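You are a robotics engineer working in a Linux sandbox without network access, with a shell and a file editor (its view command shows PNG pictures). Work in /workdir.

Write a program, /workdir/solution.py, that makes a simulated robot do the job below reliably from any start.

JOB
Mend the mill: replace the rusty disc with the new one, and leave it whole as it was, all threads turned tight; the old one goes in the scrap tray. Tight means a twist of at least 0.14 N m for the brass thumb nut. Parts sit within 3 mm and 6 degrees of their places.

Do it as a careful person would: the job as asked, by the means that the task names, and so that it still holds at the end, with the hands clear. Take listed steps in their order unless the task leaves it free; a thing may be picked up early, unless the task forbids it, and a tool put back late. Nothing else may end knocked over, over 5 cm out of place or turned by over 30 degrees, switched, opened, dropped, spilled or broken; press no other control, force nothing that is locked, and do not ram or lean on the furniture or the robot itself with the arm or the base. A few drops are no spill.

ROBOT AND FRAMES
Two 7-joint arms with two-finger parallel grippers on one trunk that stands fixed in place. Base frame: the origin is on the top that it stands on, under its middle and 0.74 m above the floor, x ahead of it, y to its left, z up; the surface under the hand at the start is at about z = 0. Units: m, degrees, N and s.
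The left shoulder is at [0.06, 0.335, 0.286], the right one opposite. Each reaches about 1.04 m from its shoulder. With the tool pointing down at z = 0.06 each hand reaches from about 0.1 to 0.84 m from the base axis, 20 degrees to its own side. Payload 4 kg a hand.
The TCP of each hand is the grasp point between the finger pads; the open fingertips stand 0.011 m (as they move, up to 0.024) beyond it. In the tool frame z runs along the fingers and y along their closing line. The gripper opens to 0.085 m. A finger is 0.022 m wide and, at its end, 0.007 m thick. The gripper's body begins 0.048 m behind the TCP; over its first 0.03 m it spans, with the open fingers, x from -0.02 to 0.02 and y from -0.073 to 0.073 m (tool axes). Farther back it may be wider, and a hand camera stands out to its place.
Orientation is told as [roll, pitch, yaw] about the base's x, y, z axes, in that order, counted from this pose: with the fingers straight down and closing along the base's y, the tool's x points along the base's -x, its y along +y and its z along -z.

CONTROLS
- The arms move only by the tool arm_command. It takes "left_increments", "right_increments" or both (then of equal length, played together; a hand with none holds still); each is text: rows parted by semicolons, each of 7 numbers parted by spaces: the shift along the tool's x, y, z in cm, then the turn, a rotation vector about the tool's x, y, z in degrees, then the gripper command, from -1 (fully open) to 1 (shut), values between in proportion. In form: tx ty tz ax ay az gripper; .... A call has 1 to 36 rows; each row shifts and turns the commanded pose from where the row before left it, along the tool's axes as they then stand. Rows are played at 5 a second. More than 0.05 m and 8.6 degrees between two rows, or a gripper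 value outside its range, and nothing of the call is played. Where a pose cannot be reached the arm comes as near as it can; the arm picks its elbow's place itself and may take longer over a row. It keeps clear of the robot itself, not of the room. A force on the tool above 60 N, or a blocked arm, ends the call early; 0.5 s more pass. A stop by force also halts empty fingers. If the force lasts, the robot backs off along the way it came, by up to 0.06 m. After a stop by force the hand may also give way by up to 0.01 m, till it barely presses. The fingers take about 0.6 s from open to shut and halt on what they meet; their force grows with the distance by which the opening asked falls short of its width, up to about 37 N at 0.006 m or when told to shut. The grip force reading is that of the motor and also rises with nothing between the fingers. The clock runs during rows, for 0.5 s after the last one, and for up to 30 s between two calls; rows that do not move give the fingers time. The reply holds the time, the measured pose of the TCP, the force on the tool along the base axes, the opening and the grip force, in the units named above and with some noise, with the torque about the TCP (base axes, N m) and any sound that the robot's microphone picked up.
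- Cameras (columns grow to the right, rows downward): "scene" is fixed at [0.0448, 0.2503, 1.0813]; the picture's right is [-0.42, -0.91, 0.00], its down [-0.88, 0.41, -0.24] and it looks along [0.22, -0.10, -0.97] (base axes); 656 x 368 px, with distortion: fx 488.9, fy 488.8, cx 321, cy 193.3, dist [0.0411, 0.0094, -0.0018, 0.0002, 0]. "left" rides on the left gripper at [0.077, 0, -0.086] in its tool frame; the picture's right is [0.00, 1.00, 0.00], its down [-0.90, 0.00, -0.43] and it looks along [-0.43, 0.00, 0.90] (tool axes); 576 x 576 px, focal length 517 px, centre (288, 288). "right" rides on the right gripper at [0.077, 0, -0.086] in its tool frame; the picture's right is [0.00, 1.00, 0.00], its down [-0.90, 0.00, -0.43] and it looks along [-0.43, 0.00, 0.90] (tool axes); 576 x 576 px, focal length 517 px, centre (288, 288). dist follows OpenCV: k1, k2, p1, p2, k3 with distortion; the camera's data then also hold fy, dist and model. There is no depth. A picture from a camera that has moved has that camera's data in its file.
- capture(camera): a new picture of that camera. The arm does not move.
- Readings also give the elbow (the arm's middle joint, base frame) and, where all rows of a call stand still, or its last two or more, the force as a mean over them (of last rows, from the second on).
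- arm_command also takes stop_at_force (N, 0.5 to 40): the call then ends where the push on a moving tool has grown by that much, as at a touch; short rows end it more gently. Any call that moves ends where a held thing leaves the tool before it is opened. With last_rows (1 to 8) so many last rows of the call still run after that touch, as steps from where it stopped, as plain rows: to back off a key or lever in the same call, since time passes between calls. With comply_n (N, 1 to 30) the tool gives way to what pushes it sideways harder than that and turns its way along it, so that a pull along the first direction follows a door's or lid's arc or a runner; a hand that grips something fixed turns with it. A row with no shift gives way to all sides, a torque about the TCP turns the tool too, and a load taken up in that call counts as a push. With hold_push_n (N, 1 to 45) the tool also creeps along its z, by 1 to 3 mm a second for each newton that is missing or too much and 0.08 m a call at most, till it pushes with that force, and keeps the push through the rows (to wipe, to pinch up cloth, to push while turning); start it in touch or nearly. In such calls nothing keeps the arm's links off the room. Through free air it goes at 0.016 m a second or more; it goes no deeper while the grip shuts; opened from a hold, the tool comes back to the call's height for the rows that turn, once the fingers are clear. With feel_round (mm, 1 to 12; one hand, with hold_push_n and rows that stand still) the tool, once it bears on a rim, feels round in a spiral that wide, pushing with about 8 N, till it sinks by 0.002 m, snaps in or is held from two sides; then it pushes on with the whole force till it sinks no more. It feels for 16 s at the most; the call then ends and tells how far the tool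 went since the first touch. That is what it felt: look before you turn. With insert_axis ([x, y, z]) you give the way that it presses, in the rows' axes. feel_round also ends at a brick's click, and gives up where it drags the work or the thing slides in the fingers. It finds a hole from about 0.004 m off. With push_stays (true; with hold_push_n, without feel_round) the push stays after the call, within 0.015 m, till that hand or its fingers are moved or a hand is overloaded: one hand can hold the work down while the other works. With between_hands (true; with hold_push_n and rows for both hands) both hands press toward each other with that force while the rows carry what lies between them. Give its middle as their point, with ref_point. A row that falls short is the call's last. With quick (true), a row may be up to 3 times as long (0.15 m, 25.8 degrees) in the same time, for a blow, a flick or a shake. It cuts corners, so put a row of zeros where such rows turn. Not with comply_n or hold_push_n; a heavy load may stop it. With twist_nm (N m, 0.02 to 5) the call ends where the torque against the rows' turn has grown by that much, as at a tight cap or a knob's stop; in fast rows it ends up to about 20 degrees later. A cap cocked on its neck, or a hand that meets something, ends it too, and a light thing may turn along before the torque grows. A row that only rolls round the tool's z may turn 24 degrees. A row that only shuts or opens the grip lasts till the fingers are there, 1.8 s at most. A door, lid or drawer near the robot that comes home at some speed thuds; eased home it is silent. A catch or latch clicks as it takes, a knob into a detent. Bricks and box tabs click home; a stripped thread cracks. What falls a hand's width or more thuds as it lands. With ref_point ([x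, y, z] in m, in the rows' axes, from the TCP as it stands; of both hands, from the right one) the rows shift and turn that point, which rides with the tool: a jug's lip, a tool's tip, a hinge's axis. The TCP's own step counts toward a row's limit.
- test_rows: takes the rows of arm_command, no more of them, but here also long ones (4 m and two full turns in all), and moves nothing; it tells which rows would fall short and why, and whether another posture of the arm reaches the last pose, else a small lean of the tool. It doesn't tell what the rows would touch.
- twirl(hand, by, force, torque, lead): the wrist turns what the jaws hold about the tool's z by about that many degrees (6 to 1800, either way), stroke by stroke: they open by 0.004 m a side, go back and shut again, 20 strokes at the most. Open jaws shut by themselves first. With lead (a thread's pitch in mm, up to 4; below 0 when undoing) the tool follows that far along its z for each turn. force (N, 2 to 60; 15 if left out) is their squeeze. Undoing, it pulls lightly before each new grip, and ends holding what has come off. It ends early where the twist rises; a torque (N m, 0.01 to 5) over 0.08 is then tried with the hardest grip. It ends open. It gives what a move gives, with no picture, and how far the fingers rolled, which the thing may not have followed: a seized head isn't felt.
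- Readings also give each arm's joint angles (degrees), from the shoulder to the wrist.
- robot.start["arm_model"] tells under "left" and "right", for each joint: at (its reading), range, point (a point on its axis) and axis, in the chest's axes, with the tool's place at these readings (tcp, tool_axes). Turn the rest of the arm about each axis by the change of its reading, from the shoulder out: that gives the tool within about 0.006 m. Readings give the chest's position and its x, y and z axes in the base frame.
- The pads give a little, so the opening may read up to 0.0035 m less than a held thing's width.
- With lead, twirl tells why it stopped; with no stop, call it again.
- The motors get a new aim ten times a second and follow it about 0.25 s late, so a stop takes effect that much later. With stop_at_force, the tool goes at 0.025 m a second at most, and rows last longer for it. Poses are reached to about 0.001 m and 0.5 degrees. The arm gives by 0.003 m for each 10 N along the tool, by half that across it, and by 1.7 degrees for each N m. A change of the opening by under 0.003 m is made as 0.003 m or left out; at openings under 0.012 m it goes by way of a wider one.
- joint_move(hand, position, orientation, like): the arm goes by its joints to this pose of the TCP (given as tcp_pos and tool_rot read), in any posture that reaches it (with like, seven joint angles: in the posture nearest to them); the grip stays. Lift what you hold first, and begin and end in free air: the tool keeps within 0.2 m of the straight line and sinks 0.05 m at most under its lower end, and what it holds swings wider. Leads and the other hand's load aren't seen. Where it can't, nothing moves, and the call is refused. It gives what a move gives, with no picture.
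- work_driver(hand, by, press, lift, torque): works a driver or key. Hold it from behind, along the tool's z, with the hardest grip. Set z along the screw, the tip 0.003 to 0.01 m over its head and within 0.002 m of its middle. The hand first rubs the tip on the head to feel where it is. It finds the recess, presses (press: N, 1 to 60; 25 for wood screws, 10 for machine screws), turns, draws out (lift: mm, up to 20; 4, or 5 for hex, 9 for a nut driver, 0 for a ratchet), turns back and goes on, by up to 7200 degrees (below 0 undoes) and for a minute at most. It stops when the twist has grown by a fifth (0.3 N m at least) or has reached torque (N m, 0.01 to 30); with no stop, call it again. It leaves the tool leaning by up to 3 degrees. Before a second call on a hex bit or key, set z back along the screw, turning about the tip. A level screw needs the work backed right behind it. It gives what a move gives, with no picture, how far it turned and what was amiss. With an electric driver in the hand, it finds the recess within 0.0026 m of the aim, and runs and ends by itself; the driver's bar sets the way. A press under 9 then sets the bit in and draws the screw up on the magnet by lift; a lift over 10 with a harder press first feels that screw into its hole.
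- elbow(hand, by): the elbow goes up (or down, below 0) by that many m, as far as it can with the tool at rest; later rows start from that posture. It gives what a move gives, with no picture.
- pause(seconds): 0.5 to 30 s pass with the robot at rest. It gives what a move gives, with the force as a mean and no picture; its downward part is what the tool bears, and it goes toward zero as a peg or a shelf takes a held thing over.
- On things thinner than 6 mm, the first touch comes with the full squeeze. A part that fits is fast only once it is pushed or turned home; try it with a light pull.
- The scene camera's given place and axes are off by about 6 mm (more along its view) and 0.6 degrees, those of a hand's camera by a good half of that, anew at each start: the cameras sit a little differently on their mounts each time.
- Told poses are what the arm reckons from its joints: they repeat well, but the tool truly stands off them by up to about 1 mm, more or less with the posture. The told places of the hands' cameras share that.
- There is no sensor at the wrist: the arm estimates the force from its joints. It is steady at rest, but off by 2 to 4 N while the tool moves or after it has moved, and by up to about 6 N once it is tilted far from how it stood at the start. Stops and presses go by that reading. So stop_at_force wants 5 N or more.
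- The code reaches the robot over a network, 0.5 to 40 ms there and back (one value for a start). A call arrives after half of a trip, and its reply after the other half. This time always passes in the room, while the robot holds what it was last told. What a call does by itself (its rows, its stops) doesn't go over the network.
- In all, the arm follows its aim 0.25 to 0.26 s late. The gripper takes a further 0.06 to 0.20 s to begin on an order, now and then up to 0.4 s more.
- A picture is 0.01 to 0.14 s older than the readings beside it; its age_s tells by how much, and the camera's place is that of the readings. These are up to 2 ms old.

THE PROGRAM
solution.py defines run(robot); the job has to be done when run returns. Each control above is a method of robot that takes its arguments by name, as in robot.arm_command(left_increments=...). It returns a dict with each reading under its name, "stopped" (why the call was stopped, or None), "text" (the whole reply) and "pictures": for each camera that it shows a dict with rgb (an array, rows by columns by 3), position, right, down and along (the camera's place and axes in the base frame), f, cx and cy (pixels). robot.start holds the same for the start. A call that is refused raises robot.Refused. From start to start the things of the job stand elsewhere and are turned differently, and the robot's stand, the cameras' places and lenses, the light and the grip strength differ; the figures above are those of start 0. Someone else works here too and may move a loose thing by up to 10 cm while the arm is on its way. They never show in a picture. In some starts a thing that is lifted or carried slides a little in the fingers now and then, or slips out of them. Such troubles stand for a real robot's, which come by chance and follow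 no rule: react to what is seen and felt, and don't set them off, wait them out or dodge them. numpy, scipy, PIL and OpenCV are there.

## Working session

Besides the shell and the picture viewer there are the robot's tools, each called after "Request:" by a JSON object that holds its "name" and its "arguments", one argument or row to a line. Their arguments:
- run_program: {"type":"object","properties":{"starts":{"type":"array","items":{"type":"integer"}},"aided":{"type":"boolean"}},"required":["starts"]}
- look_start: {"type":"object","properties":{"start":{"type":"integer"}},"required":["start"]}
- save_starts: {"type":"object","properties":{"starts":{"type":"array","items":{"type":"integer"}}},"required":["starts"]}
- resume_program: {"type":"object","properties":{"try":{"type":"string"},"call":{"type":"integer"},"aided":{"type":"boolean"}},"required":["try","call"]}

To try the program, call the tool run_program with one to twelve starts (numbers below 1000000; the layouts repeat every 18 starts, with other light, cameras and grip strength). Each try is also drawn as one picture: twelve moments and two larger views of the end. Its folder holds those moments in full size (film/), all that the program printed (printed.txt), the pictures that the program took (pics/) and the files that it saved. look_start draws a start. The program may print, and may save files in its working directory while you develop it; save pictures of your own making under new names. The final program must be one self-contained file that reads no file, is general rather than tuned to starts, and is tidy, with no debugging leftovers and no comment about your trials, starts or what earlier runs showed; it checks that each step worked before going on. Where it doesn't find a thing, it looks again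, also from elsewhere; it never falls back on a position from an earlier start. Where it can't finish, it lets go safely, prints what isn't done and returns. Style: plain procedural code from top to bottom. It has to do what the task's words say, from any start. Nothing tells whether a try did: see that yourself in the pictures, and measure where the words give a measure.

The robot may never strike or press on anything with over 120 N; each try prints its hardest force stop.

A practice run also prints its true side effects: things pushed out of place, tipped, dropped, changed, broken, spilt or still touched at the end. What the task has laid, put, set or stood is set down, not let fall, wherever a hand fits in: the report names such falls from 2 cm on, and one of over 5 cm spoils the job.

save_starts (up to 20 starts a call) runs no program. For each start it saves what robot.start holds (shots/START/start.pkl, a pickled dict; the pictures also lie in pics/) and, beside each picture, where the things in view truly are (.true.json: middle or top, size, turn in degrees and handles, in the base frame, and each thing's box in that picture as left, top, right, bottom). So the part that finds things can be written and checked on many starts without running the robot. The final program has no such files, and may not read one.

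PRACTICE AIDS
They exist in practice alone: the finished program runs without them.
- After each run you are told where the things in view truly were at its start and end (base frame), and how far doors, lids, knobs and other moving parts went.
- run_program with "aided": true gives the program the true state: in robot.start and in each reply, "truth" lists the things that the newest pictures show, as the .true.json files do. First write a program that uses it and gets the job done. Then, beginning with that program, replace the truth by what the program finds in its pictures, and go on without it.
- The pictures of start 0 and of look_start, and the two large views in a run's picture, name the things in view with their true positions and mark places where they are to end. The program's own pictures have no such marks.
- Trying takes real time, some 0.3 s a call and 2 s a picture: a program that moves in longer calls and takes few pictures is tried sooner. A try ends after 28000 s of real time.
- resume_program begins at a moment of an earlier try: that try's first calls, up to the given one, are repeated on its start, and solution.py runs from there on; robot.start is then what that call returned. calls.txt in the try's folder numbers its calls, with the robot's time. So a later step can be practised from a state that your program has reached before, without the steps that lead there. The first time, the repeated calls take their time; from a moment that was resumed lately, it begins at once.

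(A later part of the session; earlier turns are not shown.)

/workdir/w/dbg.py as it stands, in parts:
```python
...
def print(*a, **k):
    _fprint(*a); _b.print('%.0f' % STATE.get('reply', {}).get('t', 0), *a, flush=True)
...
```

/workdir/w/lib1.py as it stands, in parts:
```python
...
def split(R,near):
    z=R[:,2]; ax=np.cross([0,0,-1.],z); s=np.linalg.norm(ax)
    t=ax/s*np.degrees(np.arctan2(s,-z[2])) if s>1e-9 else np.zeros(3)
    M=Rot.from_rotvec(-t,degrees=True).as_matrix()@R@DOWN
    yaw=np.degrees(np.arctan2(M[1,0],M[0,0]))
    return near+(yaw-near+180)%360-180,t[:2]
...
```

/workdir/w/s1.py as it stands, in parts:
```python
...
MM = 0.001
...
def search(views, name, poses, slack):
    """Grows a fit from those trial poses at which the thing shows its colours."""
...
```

```bash
cd /workdir && sed -n 1,330p w/s3.py
```

```text
# ---------------------------------------------------------------- finding things

# How high a part's origin lies when it sits on a base. The nut's is where its thread begins.
SEATS = {'nut': {'mill': 0.114}, 'crank': {'mill': 0.055, 'rest': 0.015},
         'old disc': {'mill': 0.05, 'tray': 0.004}, 'new disc': {'mill': 0.05}}
NUT_TIGHT = 0.107
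BOWL = [(0, 0.05, 0.08, 0.065), (0, 0.08, 0.105, 0.088)]
FOUND = 0.55


def look(camera):
    """A new view. A part in that hand is measured anew and then masked like the fingers."""
    view = make_view(camera, STATE['robot'].capture(camera=camera)['pictures'][camera])
    name = load_of(camera)
    if name:
        measure_load(view, name)
        blank_out(view, outward(STATE['at'][name], SHAPES[name]['skin']))
    pixels = project(view, TABLE_GRID)
    tint = sample(cv2.blur(view['tint'], (5, 5)), pixels)
    STATE['bare'] |= (abs(tint) < 0.1).all(-1) & (sample(view['free'], pixels) > 0.9)
    return view


def measure_load(view, name):
    """Finds how the part lies in the fingers; it can slide and pivot only in the plane of the pads."""
    tool, held = tool_pose(view['camera']), STATE['load']['held']
    views = [dict(view, told=np.linalg.inv(tool) @ view['told'], maps={})]
    slack = np.array([0.002, 0.0003, 0.002, 0.3, 1.5 if name == 'nut' else 4, 3 if name == 'crank' else 0.3])
    pose, quality = refine(views, name, held, slack)
    if quality < 0.85:
        jitter = RANDOM.normal(size=(6000, 6)) * slack * [2, 1, 2.5, 1, 2, 2]
        pivot = pose_of(grip_point(name, held))
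        trials = nudged(held @ pivot, jitter[:, :3], jitter[:, 3:]) @ np.linalg.inv(pivot)
        other, better = grow(views, name, trials, slack)
        if better > quality + 0.03:
            pose, quality = other, better
    if quality > 0.4:
        STATE['load']['held'] = pose
    STATE['at'][name] = tool @ STATE['load']['held']


def seat_of(name):
    """What a thing sits on properly, if anything."""
    pose = STATE['at'][name]
    for base, height in SEATS.get(name, {}).items():
        below = height - NUT_TIGHT if name == 'nut' else 0
        if (base in STATE['at'] and apart(pose, STATE['at'][base]) < (0.025 if base == 'tray' else 0.005)
                and -0.003 - below < pose[2, 3] - height < 0.003 and tilt_of(pose) < 7):
            return base
    return 'table' if abs(pose[2, 3]) < 0.003 and tilt_of(pose) < 5 else None


def slack_on(name, seat):
    """How far a thing can be off its expected pose on that seat (m, degrees)."""
    yaw = 5 if name in ('crank', 'rest', 'tray') else 0
    if seat in ('table', 'tray'):
        return [0.005, 0.005, 0.001 if name == 'mill' else 0, 0, 0, yaw]
    if seat and name == 'crank':
        return [0.002, 0.002, 0.001, 2, 2, yaw]
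    if seat:
        return [0.0003, 0.0003, 0.003 if name == 'nut' else 0.0003, 0, 0, 0]
    return [0.003, 0.003, 0.003, 4, 4, 4]


def remember(name, pose):
    """Notes a thing's pose; what sits on it goes along. Heights count from the foot of the mill."""
    if name == 'mill':
        pose = nudged(pose, -pose[2, 3] * UP)
    for part in [p for p in SEATS if p in STATE['at'] and seat_of(p) == name]:
        STATE['at'][part] = pose @ np.linalg.inv(STATE['at'][name]) @ STATE['at'][part]
    STATE['at'][name] = pose


def track(view, name, least=0.45):
    """Measures a thing where it is expected and tells whether it is there."""
    expected, slack = STATE['at'][name], np.array(slack_on(name, seat_of(name)))
    pose, quality = refine([view], name, expected, slack)
    if quality < 0.7:
        jitter = RANDOM.normal(size=(600, 6)) * slack
        trials = nudged(expected, jitter[:, :3], jitter[:, 3:])
        if name == 'crank':
            trials = np.vstack([trials, expected @ pose_of(turn=np.outer(np.arange(0, 360, 3), UP))])
        other, better = search([view], name, trials, slack)
        if better > quality + 0.08:
            pose, quality = other, better
    there = quality > 0.7 or (quality > least and colour_match(view, name, pose[None])[0] > 0.3)
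    if there and name in SEATS and name != 'crank':
        # The spin of a round part cannot be seen, so it stays as expected.
        pose = pose @ pose_of(turn=heading(expected[:3, 0] @ pose[:3, :3]) * UP)
    if there:
        remember(name, pose)
    return there


def in_sight(view, name):
    """Whether enough of a thing would show in a view, past the fingers, their load and the bowl."""
    pose, mill = STATE['at'][name], STATE['at']['mill']
    points, _, _, shown, _ = outline(view, name, pose[None])
    behind = hidden(inward(mill, points), inward(mill, camera_pose(view)[None, :3, 3]), BOWL)
    return shown.sum() >= 30 and (seat_of(name) if apart(pose, mill) < 0.085 else behind.mean() < 0.3)


def expect(view, name, least=0.45):
    if not track(view, name, least) and in_sight(view, name):
        STATE['sure'].discard(name)
        raise Trouble(f'the {name} is not where it was')


def grid_round(middle, reach, step, heights=(0.0,)):
    line = np.arange(-reach, reach, step)
    return np.stack(np.meshgrid(middle[0] + line, middle[1] + line, heights), -1).reshape(-1, 3)


def fallen_poses(views, name, middle, reach):
    """Trial poses, turned any way, that put a part where the views show its colour."""
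    colour, anchors = next(iter(SHAPES[name]['colours'].items()))
    step = max(SHAPES[name]['grain'], reach / 70)
    points = grid_round(middle, reach, step, np.arange(0.003, 0.15, step)).reshape(-1, 1, 3)
    shows, sees = np.zeros((2, len(points)))
    for view in views:
        for some in np.array_split(np.arange(len(points)), len(points) // 30000 + 1):
            pixels = project(view, points[some])
            shows[some] += sample(coarse_maps(view, name, 1)[1][colour], pixels)[:, 0]
            sees[some] += sample(view['free'], pixels)[:, 0]
    odds = (shows > np.maximum(0.6 * sees, 0.5 * len(views))) * shows ** 6
    if not odds.any():
        return np.zeros((0, 4, 4))
    count = 150000
    turns = Rotation.from_quat(RANDOM.normal(size=(count, 4))).as_rotvec(degrees=True)
    # Most parts end up nearly upright or upside down.
    turns[::3, :2] *= 0.2
    poses = pose_of(RANDOM.choice(points[:, 0], count, p=odds / odds.sum()), turns)
    poses[::2] = poses[::2] @ DOWN
    poses = poses @ pose_of(-RANDOM.choice(anchors, count))
    lowest = (poses[:, 2, :3] @ SHAPES[name]['skin'][::7].T).min(1) + poses[:, 2, 3]
    in_mill = np.linalg.norm(poses[:, :2, 3] - STATE['at']['mill'][:2, 3], axis=1) < 0.15
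    return poses[(lowest > -0.006) & ((lowest < 0.02) | in_mill)]


def pierces_bowl(name, pose):
    points = inward(STATE['at']['mill'], outward(pose, SHAPES[name]['skin']))
    heights = points[np.linalg.norm(points[:, :2], axis=1) < 0.045, 2]
    return (heights < 0.03).any() and (heights > 0.048).any()


def search_in_view(views, name, poses, slack):
    """Like search, but a fit counts for less where the views miss most of the thing."""
    pose, quality = search(views, name, poses, slack)
    if quality:
        seen = np.mean([sample(view['free'], outline(view, name, pose[None])[1]) for view in views])
        quality *= min(2 * seen, 1)
    return pose, quality


def find(views, name, middle, reach):
    """The best fit of a thing near a place: on one of its seats, standing on the table or fallen."""
    spots = grid_round(middle, reach, SHAPES[name]['grain'])
    turned = slack_on(name, 'table')[5] > 0
    trials = {'table': pose_of(spots, np.outer(RANDOM.uniform(0, 360 * turned, len(spots)), UP))}
    for base, height in SEATS.get(name, {}).items():
        if base in STATE['at'] and base != 'tray':
            yaw, sink = combinations(range(0, 360 * turned + 1, 3), [0, 0.003, 0.007] if name == 'nut' else [0])
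            trials[base] = STATE['at'][base] @ pose_of(np.outer(height - sink, UP), np.outer(yaw, UP))
    fits = []
    for seat, poses in trials.items():
        pose, quality = search_in_view(views, name, poses, slack_on(name, seat))
        # Down in the bowl, which mirrors the rust, little more than half of the old disc's outline shows.
        fits.append((pose, quality / (0.6 if (name, seat) == ('old disc', 'mill') else 1)))
    if name in STATE['handled'] and best_of(fits)[1] < 0.75:
        poses = fallen_poses(views, name, middle, reach)
        lie = tilt_of(poses) // 45
        for kind in np.unique(lie):
            pose, quality = search_in_view(views, name, poses[lie == kind], [0.005] * 3 + [12] * 3)
            if quality and not pierces_bowl(name, pose):
                fits.append((pose, quality - 0.06))
    return best_of(fits)


def viewpoint(hand, spot, distance, roll):
    """A pose from which the hand's camera looks down on a spot, leaning only if that is hard to reach."""
    down = pointing_down(hand, spot * [1, 1, 0], roll)
    axis = towards(heading(spot - STATE['shoulder'][hand]) - 90)
    tools = backed_off(nudged(down, turn=np.outer(np.arange(-30, 50, 5), axis)), distance)
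    highest = [raised(tool, 0.24) for tool in tools]
    return tools[(strain(hand, tools) + strain(hand, np.array(highest))).argmin()]


def nearest_hand(spot):
    costs = {hand: np.linalg.norm((spot - STATE['shoulder'][hand])[:2]) + handover(hand)
             + strain(hand, viewpoint(hand, spot, 0.22, 0)) for hand in SIDE}
    return STATE['load'].get('hand') or min(costs, key=costs.get)


def look_round(hand, spot, distance):
    """Three views of a spot from different sides."""
    make_room(hand, viewpoint(hand, spot, distance, 0))
    if not load_of(hand):
        set_jaws(hand, WIDE)
    views = []
    for roll in np.copysign(110, posture(hand, STATE['aim'][hand])[-1]) * np.array([1, 0, -1]):
        cross_over(hand, viewpoint(hand, spot, distance, roll))
        views.append(look(hand))
    return views


def overviews():
    """Ever more views of the whole table: the fixed camera's, then those of each hand."""
    yield [look('scene')]
    for x, y in ((0.34, 0.3), (0.34, -0.12), (0.55, -0.1)):
        spot = np.array([x, y, 0])
        yield look_round(nearest_hand(spot), spot, 0.36)


def on_table(pose):
    """Whether there is bare table round this place, as there is round anything real."""
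    distance = np.linalg.norm(TABLE_GRID - pose[:3, 3] * [1, 1, 0], axis=-1)
    around = STATE['bare'][(distance > 0.1) & (distance < 0.16)]
    return around.sum() > 200


def glimpses(views, name, least):
    """The poses at which a thing seems to show in one of the views, the likeliest first."""
    fits = sorted((find([view], name, (0.5, 0.05), 0.6) for view in views), key=lambda fit: -fit[1])
    return [pose for pose, quality in fits if quality > least and on_table(pose)]


def examine_mill(hand, spot):
    """Measures the mill's axis by its rim and its yaw by its handle; the first time also the camera."""
    views = look_round(hand, spot, 0.34)
    if hand not in STATE['calibrated']:
        views += look_round(hand, spot, 0.21)
        if not calibrate(views, pose_of(grid_round(spot, 0.12, 0.006, np.arange(-0.012, 0.013, 0.004)))):
            return None, 0.0
        STATE['calibrated'].add(hand)
    pose, quality = find(views, 'mill', spot, 0.15)
    if quality < FOUND:
        return None, 0.0
    trials, slack = nudged(pose, turn=np.outer(np.arange(0, 360, 2), UP)), [0, 0, 0, 0, 0, 5]
    pose, handle = best_of(search([view], 'handle', trials, slack) for view in views)
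    return (refine(views, 'handle', pose, slack)[0], quality) if handle > 0.4 else (None, 0.0)


def ready(hand):
    """Sees to it that a hand's camera has been calibrated."""
    if hand not in STATE['calibrated']:
        pose, quality = examine_mill(hand, STATE['at']['mill'][:3, 3])
        if not quality:
            raise Trouble(f'the {hand} hand cannot make out the mill')
        remember('mill', pose)


def examine(name, pose):
    """Looks for a thing from close by round a pose, and once more from right over where it seems to be."""
    for _ in range(3):
        spot = pose[:3, 3]
        hand = nearest_hand(spot)
        if name == 'mill':
            pose, quality = examine_mill(hand, spot)
        else:
            ready(hand)
            pose, quality = find(look_round(hand, spot, 0.16 + min(spot[2], 0.07)), name, spot, 0.15)
        if quality < 0.2 or apart(pose, pose_of(spot)) < 0.04:
            break
    return pose, quality


def leads(name):
    """Ever more poses at which a thing may be: the last one known, then those at which it seems to show."""
    yield STATE['at'][name]
    for views in overviews():
        yield from glimpses(views, name, 0.35)


def locate(name):
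    """Makes sure where a thing is."""
    if name in {'table', *STATE['sure']}:
        return
    for lead in leads(name):
        pose, quality = examine(name, lead)
        if quality > {'crank': 0.35, 'new disc': 0.55}.get(name, 0.4):
            remember(name, pose)
            STATE['sure'].add(name)
            return
    raise Stuck(f'the {name} was not found')


def find_crank():
    """Measures which way the crank points on the mill. The nut and the old disc are on its axis."""
    locate('mill')
    mill = STATE['at']['mill']
    trials = mill @ pose_of(SEATS['crank']['mill'] * UP, np.outer(np.arange(0, 360, 2), UP))
    views = look_round(nearest_hand(mill[:3, 3]), mill[:3, 3], 0.21)
    crank, quality = search(views, 'crank', trials, slack_on('crank', 'mill'))
    if quality < 0.4:
        raise Trouble('the crank was not found on the mill')
    STATE['crank yaw'] = wrapped(heading(crank[:3, 0]) - heading(mill[:3, 0]))
    STATE['at'].update({'crank': crank, 'nut': nudged(mill, NUT_TIGHT * UP),
                        'old disc': nudged(mill, SEATS['old disc']['mill'] * UP)})
    STATE['sure'].update(['nut', 'crank', 'old disc'])


def survey():
    """Finds everything that the job needs before anything is touched."""
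    wanted = ['mill', 'new disc', 'tray', 'rest']
    for views in overviews():
        for name in [name for name in wanted if name not in STATE['at']]:
            for pose in glimpses(views, name, FOUND)[:1]:
                remember(name, pose)
        missing = [name for name in wanted if name not in STATE['at']]
        if not missing:
            return find_crank()
    raise Trouble(f'the {missing[0]} was not found')


# ---------------------------------------------------------------- handling parts

PITCH = 0.00125
HALF_STROKE = 122
TCP_OVER_NUT = 0.029
TWIST = 0.16


def reach_for(hand, name, grip):
    """Brings the open fingers round a part, looking at it on the way and once they are there."""
    ready(hand)
    make_room(hand, STATE['at'][name] @ grip)
    cross_over(hand, backed_off(STATE['at'][name] @ grip, 0.08))
    set_jaws(hand, OPEN)
```

```bash
cd /workdir && sed -n 331,800p w/s3.py
```

```text
    creep(hand, backed_off(STATE['at'][name] @ grip, 0.08))
    view, seat = look(hand), seat_of(name)
    if seat in ('mill', 'rest'):
        expect(view, seat)
    if seat != 'mill' or 'disc' not in name:
        expect(view, name, 0.25)
        creep(hand, STATE['at'][name] @ grip, 0.0015)
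        if seat:
            expect(look(hand), name, 0.25)
    creep(hand, STATE['at'][name] @ grip, 0.0015)


def take_hold(hand, name):
    STATE['handled'].add(name)
    set_jaws(hand, HOLDS[name][0] - 0.01)
    if abs(opening_of(hand) - HOLDS[name][0] + 0.001) > 0.004:
        raise Trouble(f'the fingers did not get a proper hold of the {name}')
    # The pads centre the part between them and turn its axis into their plane.
    held = np.linalg.inv(tool_pose(hand)) @ STATE['at'][name]
    pivot = pose_of(grip_point(name, held))
    held = held @ pivot
    held = nudged(held, -held[1, 3] * LEFT, np.degrees(np.cross(held[:3, 2], held[:3, 2] * [1, 0, 1])))
    STATE['load'] = {'hand': hand, 'name': name, 'held': held @ np.linalg.inv(pivot), 'width': HOLDS[name][0]}


def pull_clear(hand, name):
    """Draws a part out from under the mill's bowl or handle, where lifting it would tip the mill over."""
    part, mill = (outward(STATE['at'][thing], SHAPES[thing]['skin']) for thing in (name, 'mill'))
    if part[:, 2].min() < 0.02:
        roof = cKDTree(mill[mill[:, 2] > 0.05, :2])
        shifts = (length * towards(angle) for length in np.arange(0, 0.5, 0.01) for angle in range(0, 360, 15))
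        shift = next(shift for shift in shifts if roof.query((part + shift)[:, :2])[0].min() > 0.012)
        if shift.any():
            creep(hand, nudged(STATE['aim'][hand], shift + 0.004 * UP))


def let_go(hand):
    STATE['load'] = {}
    set_jaws(hand, OPEN)


def over_nut(hand, roll, rise=0.0):
    """The tool's pose for turning the nut on the spindle."""
    position = STATE['at']['mill'][:3, 3] + (STATE['at']['nut'][2, 3] + TCP_OVER_NUT + rise) * UP
    return pointing_down(hand, position, roll)


def reach_for_nut(roll):
    hand = min(SIDE, key=lambda hand: strain(hand, over_nut(hand, 0)) + handover(hand))
    reach_for(hand, 'nut', np.linalg.inv(STATE['at']['nut']) @ over_nut(hand, roll))
    return hand


def roll_round_nut(hand, roll):
    """Rolls the open fingers round the nut, by way of the middle of the wrist's range."""
    play(hand, way(hand, [over_nut(hand, 0)], 0.03))
    arrive(hand, over_nut(hand, roll))


def watch_nut(hand):
    """Measures anew where the mill stands and how high the nut is on its thread."""
    view = look(hand)
    expect(view, 'mill')
    STATE['at']['nut'] = nudged(STATE['at']['mill'], STATE['at']['nut'][2, 3] * UP)
    expect(view, 'nut', 0.25)
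    return STATE['at']['nut'][2, 3]


def first_stroke(hand, loose):
    """Where the fingers first take the nut to undo it, and the poses that lead from there into the stroke."""
    if loose:
        # A nut that has dropped onto the spindle sticks until it has been turned in a little.
        return [over_nut(hand, 90 - HALF_STROKE), over_nut(hand, -HALF_STROKE, -PITCH / 4)]
    # Pressing down keeps the mill from turning along while a tight nut is broken loose.
    return [over_nut(hand, turn - HALF_STROKE, rise) for turn, rise in ((0, 0), (0, -0.003), (30, -0.003))]


def pull_at_nut(hand, lifted):
    """Pulls lightly at the nut and tells how far it has come up."""
    before = tool_pose(hand)[2, 3]
    move(hand, lifted, 0.001, stop_at_force=6)
    return tool_pose(hand)[2, 3] - before


def mill_stands(hand):
    """Whether the mill is seen to stand on the table, and not to hang from the nut."""
    pose, quality = refine([look(hand)], 'mill', STATE['at']['mill'], [0.005] * 3 + [0] * 3)
    return quality > 0.6 and pose[2, 3] < 0.0015


def unscrew():
    """Turns the nut off the spindle, stroke by stroke. Returns the hand that then holds it."""
    hand, in_thread = reach_for_nut(-HALF_STROKE), False
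    for stroke in range(18):
        height = watch_nut(hand)
        rise = PITCH * 2 * HALF_STROKE / 360
        near_end = height + rise > SEATS['nut']['mill'] - 0.002 or stroke > 8
        start, *stops = [over_nut(hand, -HALF_STROKE)] if in_thread else first_stroke(hand, near_end)
        middle, turned = over_nut(hand, 0, rise / 2), over_nut(hand, HALF_STROKE - 50, rise)
        back, pulled, lifted = (over_nut(hand, HALF_STROKE, rise + pull) for pull in (0, 0.0018, 0.009))
        stops += [middle, turned, pulled, back] if near_end else [middle, back]
        arrive(hand, start, within=0.0015)
        take_hold(hand, 'nut')
        if not play(hand, way(hand, stops, 0.001)):
            raise Trouble('the nut does not turn')
        came_up = pull_at_nut(hand, lifted) if near_end else 0.0
        if came_up > 0.004 and mill_stands(hand):
            return hand
        in_thread = came_up < 0.001
        move(hand, back, 0.002)
        let_go(hand)
        STATE['at']['nut'] = nudged(STATE['at']['mill'], min(height + rise, SEATS['nut']['mill']) * UP)
        roll_round_nut(hand, -HALF_STROKE)
    raise Trouble('the nut does not come off')


def pick_up(name, base):
    """Takes a part in a grip that suits where it goes next. Returns that base, or a stop on the way."""
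    if name == 'nut' and seat_of('nut') == 'mill':
        unscrew()
        return base
    plan = plan_move(name, base)
    hand = plan['hand']
    reach_for(hand, name, plan['grip'])
    if plan['pinch']:
        set_jaws(hand, 0.0)
        STATE['load'] = {'hand': hand, 'name': name, 'held': np.linalg.inv(plan['hold']), 'width': 0.0}
    else:
        take_hold(hand, name)
    pull_clear(hand, name)
    return plan['stop']


def set_down(base):
    """Sets the part in the hand down on a base, lets go of it and backs off."""
    hand, name = STATE['load']['hand'], STATE['load']['name']
    top = 0.0 if base == 'table' else SHAPES[base]['skin'][:, 2].max()

    def best_place():
        grip, (poses, dislike) = np.linalg.inv(STATE['load']['held']), places(name, base)
        # Where the fingertips meet the table before the part does, it is let go just above it.
        for rise in (0, 0.004, 0.008) if base == 'table' else (0,):
            best, costs = easiest(hand, nudged(poses, rise * UP), dislike, grip[None], obstacles(without=name))
            if costs[0] < NO_GO:
                return best[0]
        raise Trouble(f'the {name} cannot be set on the {base} in this grip')

    def tool_for(pose):
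        return pose @ np.linalg.inv(STATE['load']['held'])

    cross_over(hand, STATE['aim'][hand])
    look(hand)
    place = best_place()
    make_room(hand, tool_for(place))
    cross_over(hand, tool_for(place))
    for attempt in range(5):
        view = look(hand)
        if base in ('mill', 'rest'):
            before = STATE['at'][base]
            expect(view, base)
            place = STATE['at'][base] @ np.linalg.inv(before) @ place
        aside = towards(120 * attempt) * (0.0012 if attempt > 1 else 0)
        entry = nudged(place, aside + (max(top - place[2, 3], 0) + 0.005) * UP)
        creep(hand, tool_for(entry), 0.0009)
        move(hand, tool_for(nudged(place, aside - 0.004 * UP)), 0.003, stop_at_force=6)
        if STATE['at'][name][2, 3] - place[2, 3] < 0.0022:
            break
        cross_over(hand, tool_for(place))
    else:
        STATE['sure'].discard(base)
        raise Trouble(f'the {name} does not go onto the {base}')
    let_go(hand)
    STATE['at'][name] = place
    creep(hand, backed_off(STATE['aim'][hand], 0.08))
    view = look(hand)
    if base != 'table':
        expect(view, base)
    if not (seat_of(name) and track(view, name)):
        STATE['sure'].discard(name)


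def recover(name, trouble):
    """After a mishap: distrusts what may have moved, and backs an empty hand off."""
    print(f'Trying again: {trouble}.')
    hand = STATE['working']
    if hand and not load_of(hand):
        STATE['sure'] -= {name, 'mill'}
        set_jaws(hand, OPEN)
        if STATE['aim'][hand][2, 3] < 0.17:
            move(hand, backed_off(STATE['aim'][hand], 0.06), 0.005, stop_at_force=10)


def insist(name, step, *details):
    """Does a step on the named thing, and does it anew after a mishap. Returns what the step returns."""
    for _ in range(4):
        try:
            return step(*details)
        except Trouble as trouble:
            recover(name, trouble)
    raise Stuck(f'there is too much trouble with the {name}')


def in_place(name, base):
    """Whether a part sits on the base; on the mill, the crank also has to point as it did."""
    if (name, base) == ('crank', 'mill'):
        yaw = heading(STATE['at'][name][:3, 0]) - heading(STATE['at'][base][:3, 0])
        return seat_of(name) == base and abs(wrapped(yaw - STATE['crank yaw'])) < 3
    return seat_of(name) == base


def bring(name, base):
    """Moves a part onto a base or the table, and sees that it sits there."""
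    if (name, base) == ('crank', 'mill'):
        # Only a look from all sides tells whether the mill has been turned meanwhile.
        STATE['sure'].discard('mill')
    stops = []
    for attempt in range(18):
        try:
            locate('mill')
            if not STATE['load']:
                locate(base)
                locate(name)
                if in_place(name, base):
                    return
                if attempt > 2 and name == 'nut' and 0.015 < apart(STATE['at'][name], STATE['at']['mill']) < 0.07:
                    raise Buried('the nut lies out of reach in the bowl')
                # Where the part will not go at the second try, it is put down for a new grip.
                stop = pick_up(name, base)
                stops = [stop, stop] + [refuge(name, base)] * (stop == base)
            stop = stops.pop(0) if stops else 'table'
            locate(stop)
            set_down(stop)
        except Trouble as trouble:
            recover(name, trouble)
    raise Stuck(f'the {name} could not be put on the {base}')


def run_down(hand):
    """Turns the nut down its thread; tells whether it has come to its seat and withstands the twist there."""
    resists = False
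    for _ in range(12):
        reply = STATE['robot'].twirl(hand=hand, by=30 if resists else 360, lead=PITCH / MM, torque=TWIST)
        STATE['reply'] = reply
        STATE['aim'][hand], STATE['jaws'][hand] = tool_pose(hand), opening_of(hand)
        resisted, resists = resists, 'rose to the torque' in (reply['stopped'] or '')
        set_jaws(hand, OPEN)
        height = watch_nut(hand)
        roll_round_nut(hand, 60)
        if resisted and resists and abs(reply['fingers rolled']) < 8:
            return height < NUT_TIGHT + 0.0015
    return False


def tighten():
    """Screws the nut on and tells whether it has become tight."""
    bring('nut', 'mill')
    hand = reach_for_nut(60)
    tight = run_down(hand)
    if tight:
        # A last turn in the hardest grip, pressing down so that the mill stays put.
        set_jaws(hand, 0.0)
        if not play(hand, way(hand, [over_nut(hand, roll, -0.003) for roll in (60, 50, 40, 40)], 0.001)):
            raise Trouble('the last turn of the nut was cut short')
        set_jaws(hand, OPEN)
        watch_nut(hand)
    creep(hand, backed_off(STATE['aim'][hand], 0.08))
    return tight


def fasten_nut():
    """Turns the nut tight. One that jams or does not take the thread is taken off and started anew."""
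    for _ in range(3):
        if insist('nut', tighten):
            return
        bring('nut', 'table')
    raise Stuck('the nut does not get tight')


def withdraw():
    """Puts what is still held on the table, or else lowers it until it rests, and takes the hand clear."""
    hand = STATE['working']
    try:
        if load_of(hand):
            set_down('table')
    except Trouble:
        if load_of(hand):
            move(hand, nudged(STATE['aim'][hand], -STATE['aim'][hand][2, 3] * UP), 0.005, stop_at_force=6)
    let_go(hand)
    park(hand, STATE['aim'][other(hand)])


# ---------------------------------------------------------------- the job

MOVES = [('nut', 'table'), ('crank', 'rest'), ('old disc', 'tray'),
         ('new disc', 'mill'), ('crank', 'mill'), ('nut', 'mill')]


def begin(robot):
    start = robot.start
    STATE.update({'robot': robot, 'reply': start, 'at': {}, 'sure': set(), 'load': {}, 'working': None,
                  'calibrated': set(), 'handled': set(), 'missed': {hand: [] for hand in SIDE},
                  'table tint': {}, 'bare': np.zeros(TABLE_GRID.shape[:2], bool),
                  'mount': {camera: np.eye(4) for camera in ('scene', *SIDE)}})
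    STATE['aim'] = {hand: tool_pose(hand) for hand in SIDE}
    STATE['jaws'] = {hand: min(opening_of(hand), WIDE) for hand in SIDE}
    STATE['shoulder'] = {hand: np.add(start['chest position'], start['arm_model'][hand]['point'][1])
                         for hand in SIDE}


def unbury():
    """Takes the topmost part out of the mill to get at a nut that has fallen in."""
    STATE['sure'].discard('nut')
    for name, base in (('crank', 'rest'), ('old disc', 'tray'), ('new disc', 'table')):
        if seat_of(name) == 'mill':
            return bring(name, base)
    raise Stuck('the nut cannot be got out of the bowl')


def run(robot):
    begin(robot)
    done = 0
    try:
        insist('mill', survey)
        while done < len(MOVES):
            try:
                bring(*MOVES[done])
                if done == len(MOVES) - 1:
                    fasten_nut()
                done += 1
            except Buried:
                done = 0
                unbury()
        print('The mill is mended.')
    except (Stuck, robot.Refused) as reason:
        undone = [f'{name} to the {base}' for name, base in MOVES[done:]] + ['nut turned tight']
        print(f'Stopped: {reason}. Not done: {", ".join(undone)}.')
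    if STATE['working']:
        try:
            insist('mill', withdraw)
        except (Stuck, robot.Refused):
            print(f'The {STATE["working"]} hand could not be taken clear.')
```

```bash
cd /workdir && cat w/ml.py; echo ------; cat /tmp/a.py; echo ------; cat w/dbg.py; echo -----; cat w/build.sh; ls runs | tail -30
```

```text
# ml.py RUN T HELD_Z : a picture of a load with the fit at several poses
exec(open('/workdir/w/p5.py').read().split("if __name__")[0])
import re
sys.path.insert(0,'/workdir/w'); from pic import pic
def mount_of(run,cam):
    L=[l for l in open(f'/workdir/runs/{run}/log.txt')]; last=None
    for l in L:
        m=re.search(r'picture (left|right)',l)
        if m: last=m[1]
        m=re.search(r'calibrate .* = True \[(.*?)\] \[(.*?)\]',l)
        if m and last==cam: return pose_of(np.array(m[1].split(),float)/1000,np.array(m[2].split(),float))
def load_view(run,t,w):
    f=pic(run,t)[0]; cam=f.replace('.png','').split('_')[-1]; reset(); STATE['mount'][cam]=mount_of(run,cam); v=V(f,w)
    return v,dict(v,told=np.linalg.inv(v['tool'])@v['told'],maps={})
------
exec(open('/workdir/w/ml.py').read())
ims=[]
for t in (515.7,521.9,529.7):
    v,u=load_view('049_start1',t,0.0167)
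    for z in (49.7,52,53.4,55,58,62):
        p,q=refine([u],'new disc',pose_of([0,-0.0007,z*MM])@DOWN,[0.002,0.0003,0.002,.3,4,.3]); print(t,z,fmt(p),'%.2f'%q)
    ims.append(overlay(u,[('new disc',pose_of([0,-0.0007,0.0497 if t<520 else 0.0534])@DOWN)]))
vis.save('/tmp/m.png',ims,3)
------


# ======================= practice logging (not part of the solution)
import time as _time, traceback as _tb
_T = {}; _NAMES = {'food mill bowl': 'mill', 'new disc': 'new disc', 'mill crank': 'crank', 'brass thumb nut': 'nut', 'rusty disc': 'old disc', 'scrap tray': 'tray', 'crank rest': 'rest'}
_D = {'depth': 0, 'n': 0, 'robot': None}
import builtins as _b
def _fprint(*a, **k):
    with open('log.txt', 'a') as f: _b.print(*a, file=f)
def print(*a, **k):
    _fprint(*a); _b.print('%.0f' % STATE.get('reply', {}).get('t', 0), *a, flush=True)
def _f(p):
    if isinstance(p, np.ndarray) and p.shape == (4, 4): return '(%.1f %.1f %.1f y%.1f t%.1f)' % (*(p[:3, 3] * 1000), heading(p[:3, 0]), tilt_of(p))
    if isinstance(p, np.ndarray): return str(np.round(p, 3)) if p.size < 7 else 'arr%s' % (p.shape,)
    if isinstance(p, dict): return _f([p[k] for k in ('hand', 'grip', 'stop', 'pinch', 'cost', 'end')]) if 'pinch' in p else 'view'
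    if isinstance(p, (list, tuple)): return '[' + ' '.join(_f(q) for q in p[:7]) + ']'
    if isinstance(p, (float, np.floating)): return '%.3g' % p
    return str(p)
def _log(*a): _fprint('%6.1f' % STATE.get('reply', {}).get('t', 0), '  ' * _D['depth'] + ' '.join(str(x) for x in a), flush=True)
def _tr(name):
    t = _T.get(name)
    return '' if not t else 'TRUE c(%.0f %.0f %.0f) y%s t%s z%s' % (*(np.array(t['centre']) * 1000), t['yaw'], t['tilt'], t['foot_top_z'])
def _wrap(fn, enter=False, after=None):
    g = globals()[fn]
    def w(*a, **k):
        if enter: _log('>', fn, _f(a), k or '')
        _D['depth'] += enter; t0 = _time.process_time()
        try: r = g(*a, **k)
        finally: _D['depth'] -= enter
        dt = _time.process_time() - t0
        if not enter or r is not None: _log('<' if enter else '-', fn, '' if enter else _f(a), '=', _f(r), after(*a) if after else '', '%.1fs' % dt if dt > 1.5 else '')
        return r
    globals()[fn] = w
class _Robot:
    def __init__(s, r): s.r = r; s.start = r.start; s.Refused = r.Refused
    def __getattr__(s, n):
        def call(**k):
            if n == 'arm_command' and 'hook' in _D: _D['hook'](s.r, k)
            try: r = getattr(s.r, n)(**k); _D['n'] += 1
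            except s.Refused as e: _log('REFUSED', n, str(e)[:200], _f([np.array(v) for v in k.values() if isinstance(v, list)])); raise
            for t in r.get('truth', []):
                if 'centre' in t and t['name'] in _NAMES: _T[_NAMES[t['name']]] = t
            if n == 'capture': _log('[%d] picture' % _D['n'], k['camera'])
            elif n == 'test_rows':
                if 'every row' not in r['text']: _log('[%d] test_rows' % _D['n'], r['text'][:300].replace('\n', ' | '))
            else:
                h = k.get('hand') or [x for x in SIDE if x + '_increments' in k][0]
                ex = [l[:110] for l in r['text'].split('\n') if not l.startswith(('left_', 'right_', 'chest', 't:')) and 'joints allow' not in l and not (l.startswith(('hardest', 'stops so')) and l in _D.setdefault('said', set()) or _D.setdefault('said', set()).add(l)) and not l.startswith('truth')]
                _fprint('%6.1f' % r['t'], '  ' * _D['depth'] + '[%d]' % _D['n'], n[:5], h[0], len(k.get(h + '_increments', '').split(';')), {a: b for a, b in k.items() if 'incr' not in a and a not in ('hand', 'position', 'orientation', 'like')} or '', np.round(np.array(r[h + '_tcp_pos']) * 1000, 1).tolist(), r[h + '_tool_rot'], 'F', r[h + '_contact_force'], 'Tz', r[h + '_torque'][2], 'w', r[h + '_grip_width'], 'q', [int(q) for q in r[h + '_joint angles']], 'e', [int(1000 * q) for q in r[h + '_elbow']], ex or '', flush=True)
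            return r
        return call
for _n in ('survey', 'bring', 'locate', 'examine', 'examine_mill', 'pick_up', 'unscrew', 'reach_for', 'set_down', 'tighten', 'withdraw', 'find_crank', 'plan_move', 'park', 'recover', 'glimpses'): _wrap(_n, True)
_wrap('find', after=lambda v, n, *a: _tr(n))
_wrap('calibrate', after=lambda v, m: '%s %s' % (np.round(STATE['mount'][v[0]['camera']][:3, 3] * 1000, 2), np.round(Rotation.from_matrix(STATE['mount'][v[0]['camera']][:3, :3]).as_rotvec(degrees=True), 2)))
_refine, _search = refine, search
def refine(v, n, *a):
    r = _refine(v, n, *a); _D['q'] = _D.get('q', []) + ['%.2f' % r[1]]; return r
def search(v, n, *a):
    q = _D.get('q', []); r = _search(v, n, *a); _D['q'] = q + ['s%.2f' % r[1]]
    if n == 'handle': _log('handle', _f(r), _tr('mill'))
    return r
def _qs(): q = _D.get('q', []); return 'q ' + ' '.join(q if len(q) < 3 else [q[0], max(q[1:])])
for _n, _a in (('track', lambda v, n, *a: _f(STATE['at'][n]) + ' ' + _qs() + ' ' + _tr(n)), ('measure_load', lambda v, n: _f(STATE['at'][n]) + ' held' + _f(STATE['load']['held']) + ' ' + _qs() + ' ' + _tr(n))):
    def _mk(g):
        def w(*a):
            _D['q'] = []; return g(*a)
        return w
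    globals()[_n] = _mk(globals()[_n]); _wrap(_n, after=_a)
_recover0 = recover
def recover(name, trouble):
    _D['same'] = [t for t in _D.get('same', []) if t == str(trouble)] + [str(trouble)]
    if len(_D['same']) > 2 and 'slipped' not in str(trouble): _D['same'] = []; raise Stuck('PRACTICE CUT: ' + str(trouble))
    _recover0(name, trouble)
_run = run
def run(robot):
    try: _run(_Robot(robot))
    except Exception: print(_tb.format_exc())
-----
#!/bin/bash
# build.sh [extra files...] : solution.py = program + extras
cd /workdir; cat w/s1.py w/s2.py w/s3.py "$@" > solution.py; python3 -c "import ast;ast.parse(open('solution.py').read())" && python3 -c "exec(open('solution.py').read())" && wc -l solution.py
045_start2004
045_start2005
045_start2006
045_start2007
045_start2008
045_start2009
045_start2010
045_start2011
045_start2012
045_start2013
046_start2004
047_start2004
048_start2004
048_start2014
048_start2015
048_start2016
048_start2017
048_start2018
048_start2019
048_start2020
048_start2021
048_start2022
048_start2023
048_start2024
049_start1
049_start10
049_start13
049_start16
049_start5
049_start7
```

```bash
cd /workdir && grep -h measure_load runs/04[589]_*/log.txt | awk '{print $NF, $0}' | wc -l; grep -h measure_load runs/049_start1/log.txt | cut -c1-210 | head -40; cat w/pic.py; cat w/p5.py | head -40
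```

```text
409
 278.8       - measure_load [view nut] = None (326.5 140.8 122.2 y173.0 t0.9) held(0.5 -0.0 30.0 y-87.6 t179.4) q 0.90 TRUE c(327 141 132) y-48.0 t0 z[0.123, 0.141] 
 284.9     - measure_load [view nut] = None (325.4 140.1 163.3 y171.3 t1.3) held(0.1 -0.3 29.8 y-85.9 t179.0) q 0.62 0.92 TRUE c(327 141 173) y-48.0 t0 z[0.164, 0.182] 
 296.7     - measure_load [view nut] = None (219.8 -20.9 163.4 y-30.1 t0.2) held(-0.1 -0.3 29.7 y-85.9 t179.0) q 0.79 0.77 TRUE c(220 -22 173) y110.0 t1 z[0.164, 0.182] 
 355.9     - measure_load [view crank] = None (325.1 142.0 128.7 y-72.6 t3.1) held(0.2 0.2 55.9 y150.1 t179.5) q 0.88 TRUE c(330 128 172) y-72.0 t3 z[0.126, 0.219] 
 363.5     - measure_load [view crank] = None (372.8 446.6 131.1 y-129.6 t4.6) held(4.0 -0.4 54.8 y144.4 t174.9) q 0.33 0.87 TRUE c(361 436 174) y-129.0 t5 z[0.125, 0.223] 1.8s
 457.9     - measure_load [view old disc] = None (326.8 141.2 130.3 y-117.1 t0.3) held(0.7 -0.3 49.1 y179.8 t179.5) q 0.76 0.79 TRUE c(327 141 155) y-72.0 t0 z[0.13, 0.18] 
 462.3     - measure_load [view old disc] = None (359.3 -229.3 129.3 y-164.8 t0.3) held(0.4 -1.2 50.5 y179.4 t179.8) q 0.42 0.89 TRUE c(359 -230 154) y-116.0 t0 z[0.128, 0.179] 
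 515.7     - measure_load [view new disc] = None (399.0 -58.9 61.7 y-134.7 t0.2) held(-0.0 -0.7 49.7 y179.6 t179.9) q 0.79 0.92 TRUE c(399 -59 87) y155.0 t0 z[0.062, 0.112] 
 521.9     - measure_load [view new disc] = None (327.6 141.9 114.3 y-117.7 t10.9) held(1.5 -0.2 65.1 y-179.8 t168.8) q 0.16 0.41 TRUE c(327 140 151) y174.0 t0 z[0.126, 0.176] 
 529.7     - measure_load [view new disc] = None (326.1 141.4 130.9 y-116.8 t0.3) held(1.0 -0.7 64.3 y179.5 t169.3) q 0.35 0.41 TRUE c(329 145 164) y175.0 t12 z[0.125, 0.203] 
 537.4     - measure_load [view new disc] = None (329.5 140.8 129.0 y-114.8 t37.3) held(2.8 1.6 65.1 y176.3 t132.0) q 0.37 0.42 TRUE c(330 144 163) y174.0 t12 z[0.124, 0.202] 
 542.7     - measure_load [view new disc] = None (325.3 139.0 149.4 y-115.3 t22.6) held(3.6 -0.4 64.4 y175.7 t133.1) q 0.38 0.42 TRUE c(330 148 181) y172.0 t26 z[0.129, 0.234] 
 544.4     - measure_load [view new disc] = None (324.2 138.0 149.4 y-115.1 t22.6) held(2.6 -1.0 65.6 y175.5 t133.1) q 0.42 0.45 TRUE c(331 148 182) y172.0 t25 z[0.13, 0.234] 
 550.1     - measure_load [view new disc] = None (579.2 -100.0 162.2 y-60.2 t0.2) held(2.6 -1.0 65.6 y175.5 t133.1) q 0.36 0.34 TRUE c(570 -79 188) y-138.0 t48 z[0.121, 0.256] 
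 560.3     - measure_load [view new disc] = None (580.8 -100.0 62.4 y-60.2 t0.2) held(2.6 -1.0 65.6 y175.5 t133.1) q 0.34 0.32 TRUE c(571 -79 88) y-138.0 t47 z[0.021, 0.156] 
 570.8     - measure_load [view new disc] = None (583.9 -108.2 95.2 y120.8 t37.5) held(5.8 -0.6 56.8 y176.5 t170.8) q 0.16 0.59 TRUE c(591 -122 115) y44.0 t39 z[0.053, 0.178] 
 599.6     - measure_load [view new disc] = None (579.1 -99.0 62.1 y-148.8 t0.2) held(0.1 -0.5 49.8 y178.9 t179.9) q 0.78 0.88 TRUE c(579 -100 87) y50.0 t0 z[0.062, 0.112] 
 607.4     - measure_load [view new disc] = None (326.9 140.9 126.7 y-118.6 t0.1) held(0.0 -0.8 53.5 y-179.8 t179.8) q 0.32 0.93 TRUE c(327 140 151) y84.0 t0 z[0.126, 0.177] 
 665.2     - measure_load [view crank] = None (370.8 446.0 71.6 y-134.7 t3.8) held(0.9 -0.5 54.4 y150.4 t179.5) q 0.84 0.91 TRUE c(360 436 114) y-134.0 t4 z[0.067, 0.162] 1.6s
 677.2     - measure_load [view crank] = None (326.7 140.4 128.5 y-72.5 t0.7) held(-0.1 -0.4 55.2 y150.5 t179.5) q 0.68 0.86 TRUE c(332 129 173) y-72.0 t1 z[0.129, 0.217] 1.7s
 714.8   - measure_load [view nut] = None (219.8 -19.6 84.9 y119.9 t0.4) held(-0.6 -0.1 28.9 y-179.9 t179.6) q 0.94 TRUE c(221 -21 95) y110.0 t0 z[0.086, 0.104] 
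import sys,re,glob
# pic.py RUN t : file of the picture taken at time t
def pic(run,t):
    fs=sorted(f for f in glob.glob(f'/workdir/runs/{run}/pics/*.png') if not f.split('/')[-1].startswith('000'))
    ts=[float(l.split()[0]) for l in open((glob.glob(f'/workdir/runs/{run}/**/log.txt',recursive=True)+[f'/workdir/runs/{run}/printed.txt'])[0]) if re.search(r'\] picture',l)]
    assert len(fs)==len(ts),(len(fs),len(ts))
    return [f for f,x in zip(fs,ts) if abs(x-t)<0.06]
if __name__=='__main__' and len(sys.argv)>2 and 'pic.py' in sys.argv[0]:
    for t in sys.argv[2:]: print(*pic(sys.argv[1],float(t)))
exec(open('/workdir/w/off.py').read())
_o,_t=opening_of,tool_pose
exec(open('/workdir/w/s2.py').read()); exec(open('/workdir/w/s3.py').read())
opening_of,tool_pose=_o,_t
import pickle
CASES=pickle.load(open('/workdir/w/cases.pkl','rb'))
CEN={'crank':[.0125,0,.043],'nut':[0,0,.009]}
def load(o):
    reset(); STATE['mount'][o['cam']]=pose_of(np.array(o['mount'][0])/1000,o['mount'][1]); STATE['at']={'mill':standing(np.array(o['mill'])/1000)}; STATE['handled']={o['name']}
    return [V(f) for f in o['pics']]
def err(o,p):
    if p is None: return 999,999
    e=np.linalg.norm(outward(p,np.array([CEN.get(o['name'],[0,0,.025])]))[0]*1000-o['c'])
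    return e,max(abs(tilt_of(p)-o['tilt']),abs(wrapped(heading(p[:3,0])-o['yaw'])) if o['name']=='crank' else 0)
def bench(sel):
    for i,o in enumerate(CASES):
        if not sel(i,o): continue
        vs=load(o); t0=time.time(); p,q=find(vs,o['name'],np.array(o['spot'])/1000,0.15); e=err(o,p)
        print(i,o['run'][14:],o['t'],o['name'],'z%d t%d'%(o['c'][2],o['tilt']),'was %.2f now %.2f'%(o['q'],q),'err %.1f mm %.0f deg'%e,'%.0fs'%(time.time()-t0),'' if e[0]<(4.5 if o['tilt']>140 else 3.2) and e[1]<3 else 'BAD',flush=True)
if __name__=='__main__' and len(sys.argv)>1: bench(lambda i,o:sys.argv[1] in o['name'] or str(i) in sys.argv[1:])
```

```bash
cd /workdir && cat w/off.py; cat > w/ml2.py <<'EOF'
# builds the cases for a benchmark of measure_load
exec(open('/workdir/w/ml.py').read())
import glob
cases=[]
for f in sorted(glob.glob('/workdir/runs/04[589]_*/log.txt')):
    run=f.split('/')[-2]; w=None
    for l in open(f):
        m=re.search(r' w ([0-9.]+) q \[',l)
        if m: w=float(m[1])
        m=re.search(r'^\s*([0-9.]+)\s+- measure_load \[view (.*?)\] = None .*? held\((\S+) (\S+) (\S+) y(\S+) t(\S+)\) q (.*?) TRUE',l)
        if m:
            qs=[float(x.strip('s')) for x in m[8].split()]
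            cases.append(dict(run=run,t=float(m[1]),name=m[2],pos=np.array([m[3],m[4],m[5]],float)*MM,yaw=float(m[6]),tilt=float(m[7]),q=max(qs),q0=qs[0],w=w))
pickle.dump(cases,open('/tmp/mlcases.pkl','wb'))
for n in ('nut','crank','old disc','new disc'):
    q=np.array([c['q'] for c in cases if c['name']==n]); print(n,len(q),np.round(np.percentile(q,[0,2,5,10,25,50,90]),2))
for c in cases:
    if c['q']<0.66: print(c['run'],c['t'],c['name'],c['q0'],c['q'],np.round(c['pos']*1000,1),c['tilt'],c['w'])
EOF
python3 w/ml2.py
```

```text
"""offline harness"""
import sys,json,glob,time,os
sys.path.insert(0,'/workdir/w'); import vis
exec(open('/workdir/w/s1.py').read())
CUR={}
def opening_of(h): return CUR['w']
def tool_pose(h): return CUR['tool']
def reset():
    STATE['table tint']={}; STATE['mount']={c:np.eye(4) for c in ('scene','left','right')}
reset()
def V(f,w=0.085):
    c=vis.load(f); cam=f.replace('.png','').split('_')[-1]
    if cam!='scene':
        A=np.column_stack([c['right'],c['down'],c['along']]); M=np.array([[0,1,0],[-0.903,0,-0.4296],[-0.4296,0,0.903]]).T
        T=np.eye(4); T[:3,:3]=Rotation.from_matrix(A@M.T).as_matrix(); T[:3,3]=c['position']-T[:3,:3]@[0.077,0,-0.086]
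        CUR.update(w=w,tool=T)
    v=make_view(cam,c); v['name']=f; v['tool']=CUR.get('tool'); return v
def overlay(v,things,mask=True):
    im=np.clip(v['image'],0,255).astype(np.uint8).copy()
    if mask: im[v['free']<0.5,2]=np.maximum(im[v['free']<0.5,2],110)
    for name,pose in things:
        if pose is None: continue
        _,px,n,shown,_=(a[0] for a in outline(v,name,pose[None])); o,f=edge_offsets(v,px,n,1.5)
        for u,g in zip(px[shown],(f&(abs(o)<0.9))[shown]): cv2.circle(im,(int(round(u[0])),int(round(u[1]))),1,(0,255,0) if g else (255,0,255),-1)
    return im
def fmt(p): return 'None' if p is None else '(%.1f %.1f %.1f yaw %.1f tilt %.1f)'%(*(p[:3,3]*1000),heading(p[:3,0]),tilt_of(p))
def truth_of(s):
    T={}
    for c in ('scene','left','right'):
        for t in json.load(open(f'/workdir/shots/{s}/pics/000_{c}.true.json'))['things']:
            if 'centre' in t: T[t['name']]=t
    return T
nut 161 [0.57 0.7  0.75 0.78 0.83 0.88 0.96]
crank 118 [0.74 0.75 0.76 0.78 0.83 0.86 0.9 ]
old disc 60 [0.68 0.7  0.7  0.75 0.77 0.82 0.89]
new disc 70 [0.34 0.38 0.41 0.45 0.86 0.88 0.94]
048_start2014 477.2 new disc 0.63 0.63 [-0.4 -0.4 49. ] 179.6 0.0177
048_start2021 508.8 new disc 0.25 0.41 [ 0.6  0.1 55.3] 178.5 0.0164
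049_start1 521.9 new disc 0.16 0.41 [ 1.5 -0.2 65.1] 168.8 0.0167
049_start1 529.7 new disc 0.35 0.41 [ 1.  -0.7 64.3] 169.3 0.0165
049_start1 537.4 new disc 0.37 0.42 [ 2.8  1.6 65.1] 132.0 0.0165
049_start1 542.7 new disc 0.38 0.42 [ 3.6 -0.4 64.4] 133.1 0.0165
049_start1 544.4 new disc 0.42 0.45 [ 2.6 -1.  65.6] 133.1 0.0165
049_start1 550.1 new disc 0.36 0.36 [ 2.6 -1.  65.6] 133.1 0.0165
049_start1 560.3 new disc 0.34 0.34 [ 2.6 -1.  65.6] 133.1 0.0165
049_start1 570.8 new disc 0.16 0.59 [ 5.8 -0.6 56.8] 170.8 0.0165
049_start10 723.2 nut 0.59 0.65 [ 1.2 -0.1  8. ] 14.1 0.0292
049_start10 735.9 nut 0.47 0.57 [-1.  -0.1 10.5] 15.9 0.0292
```

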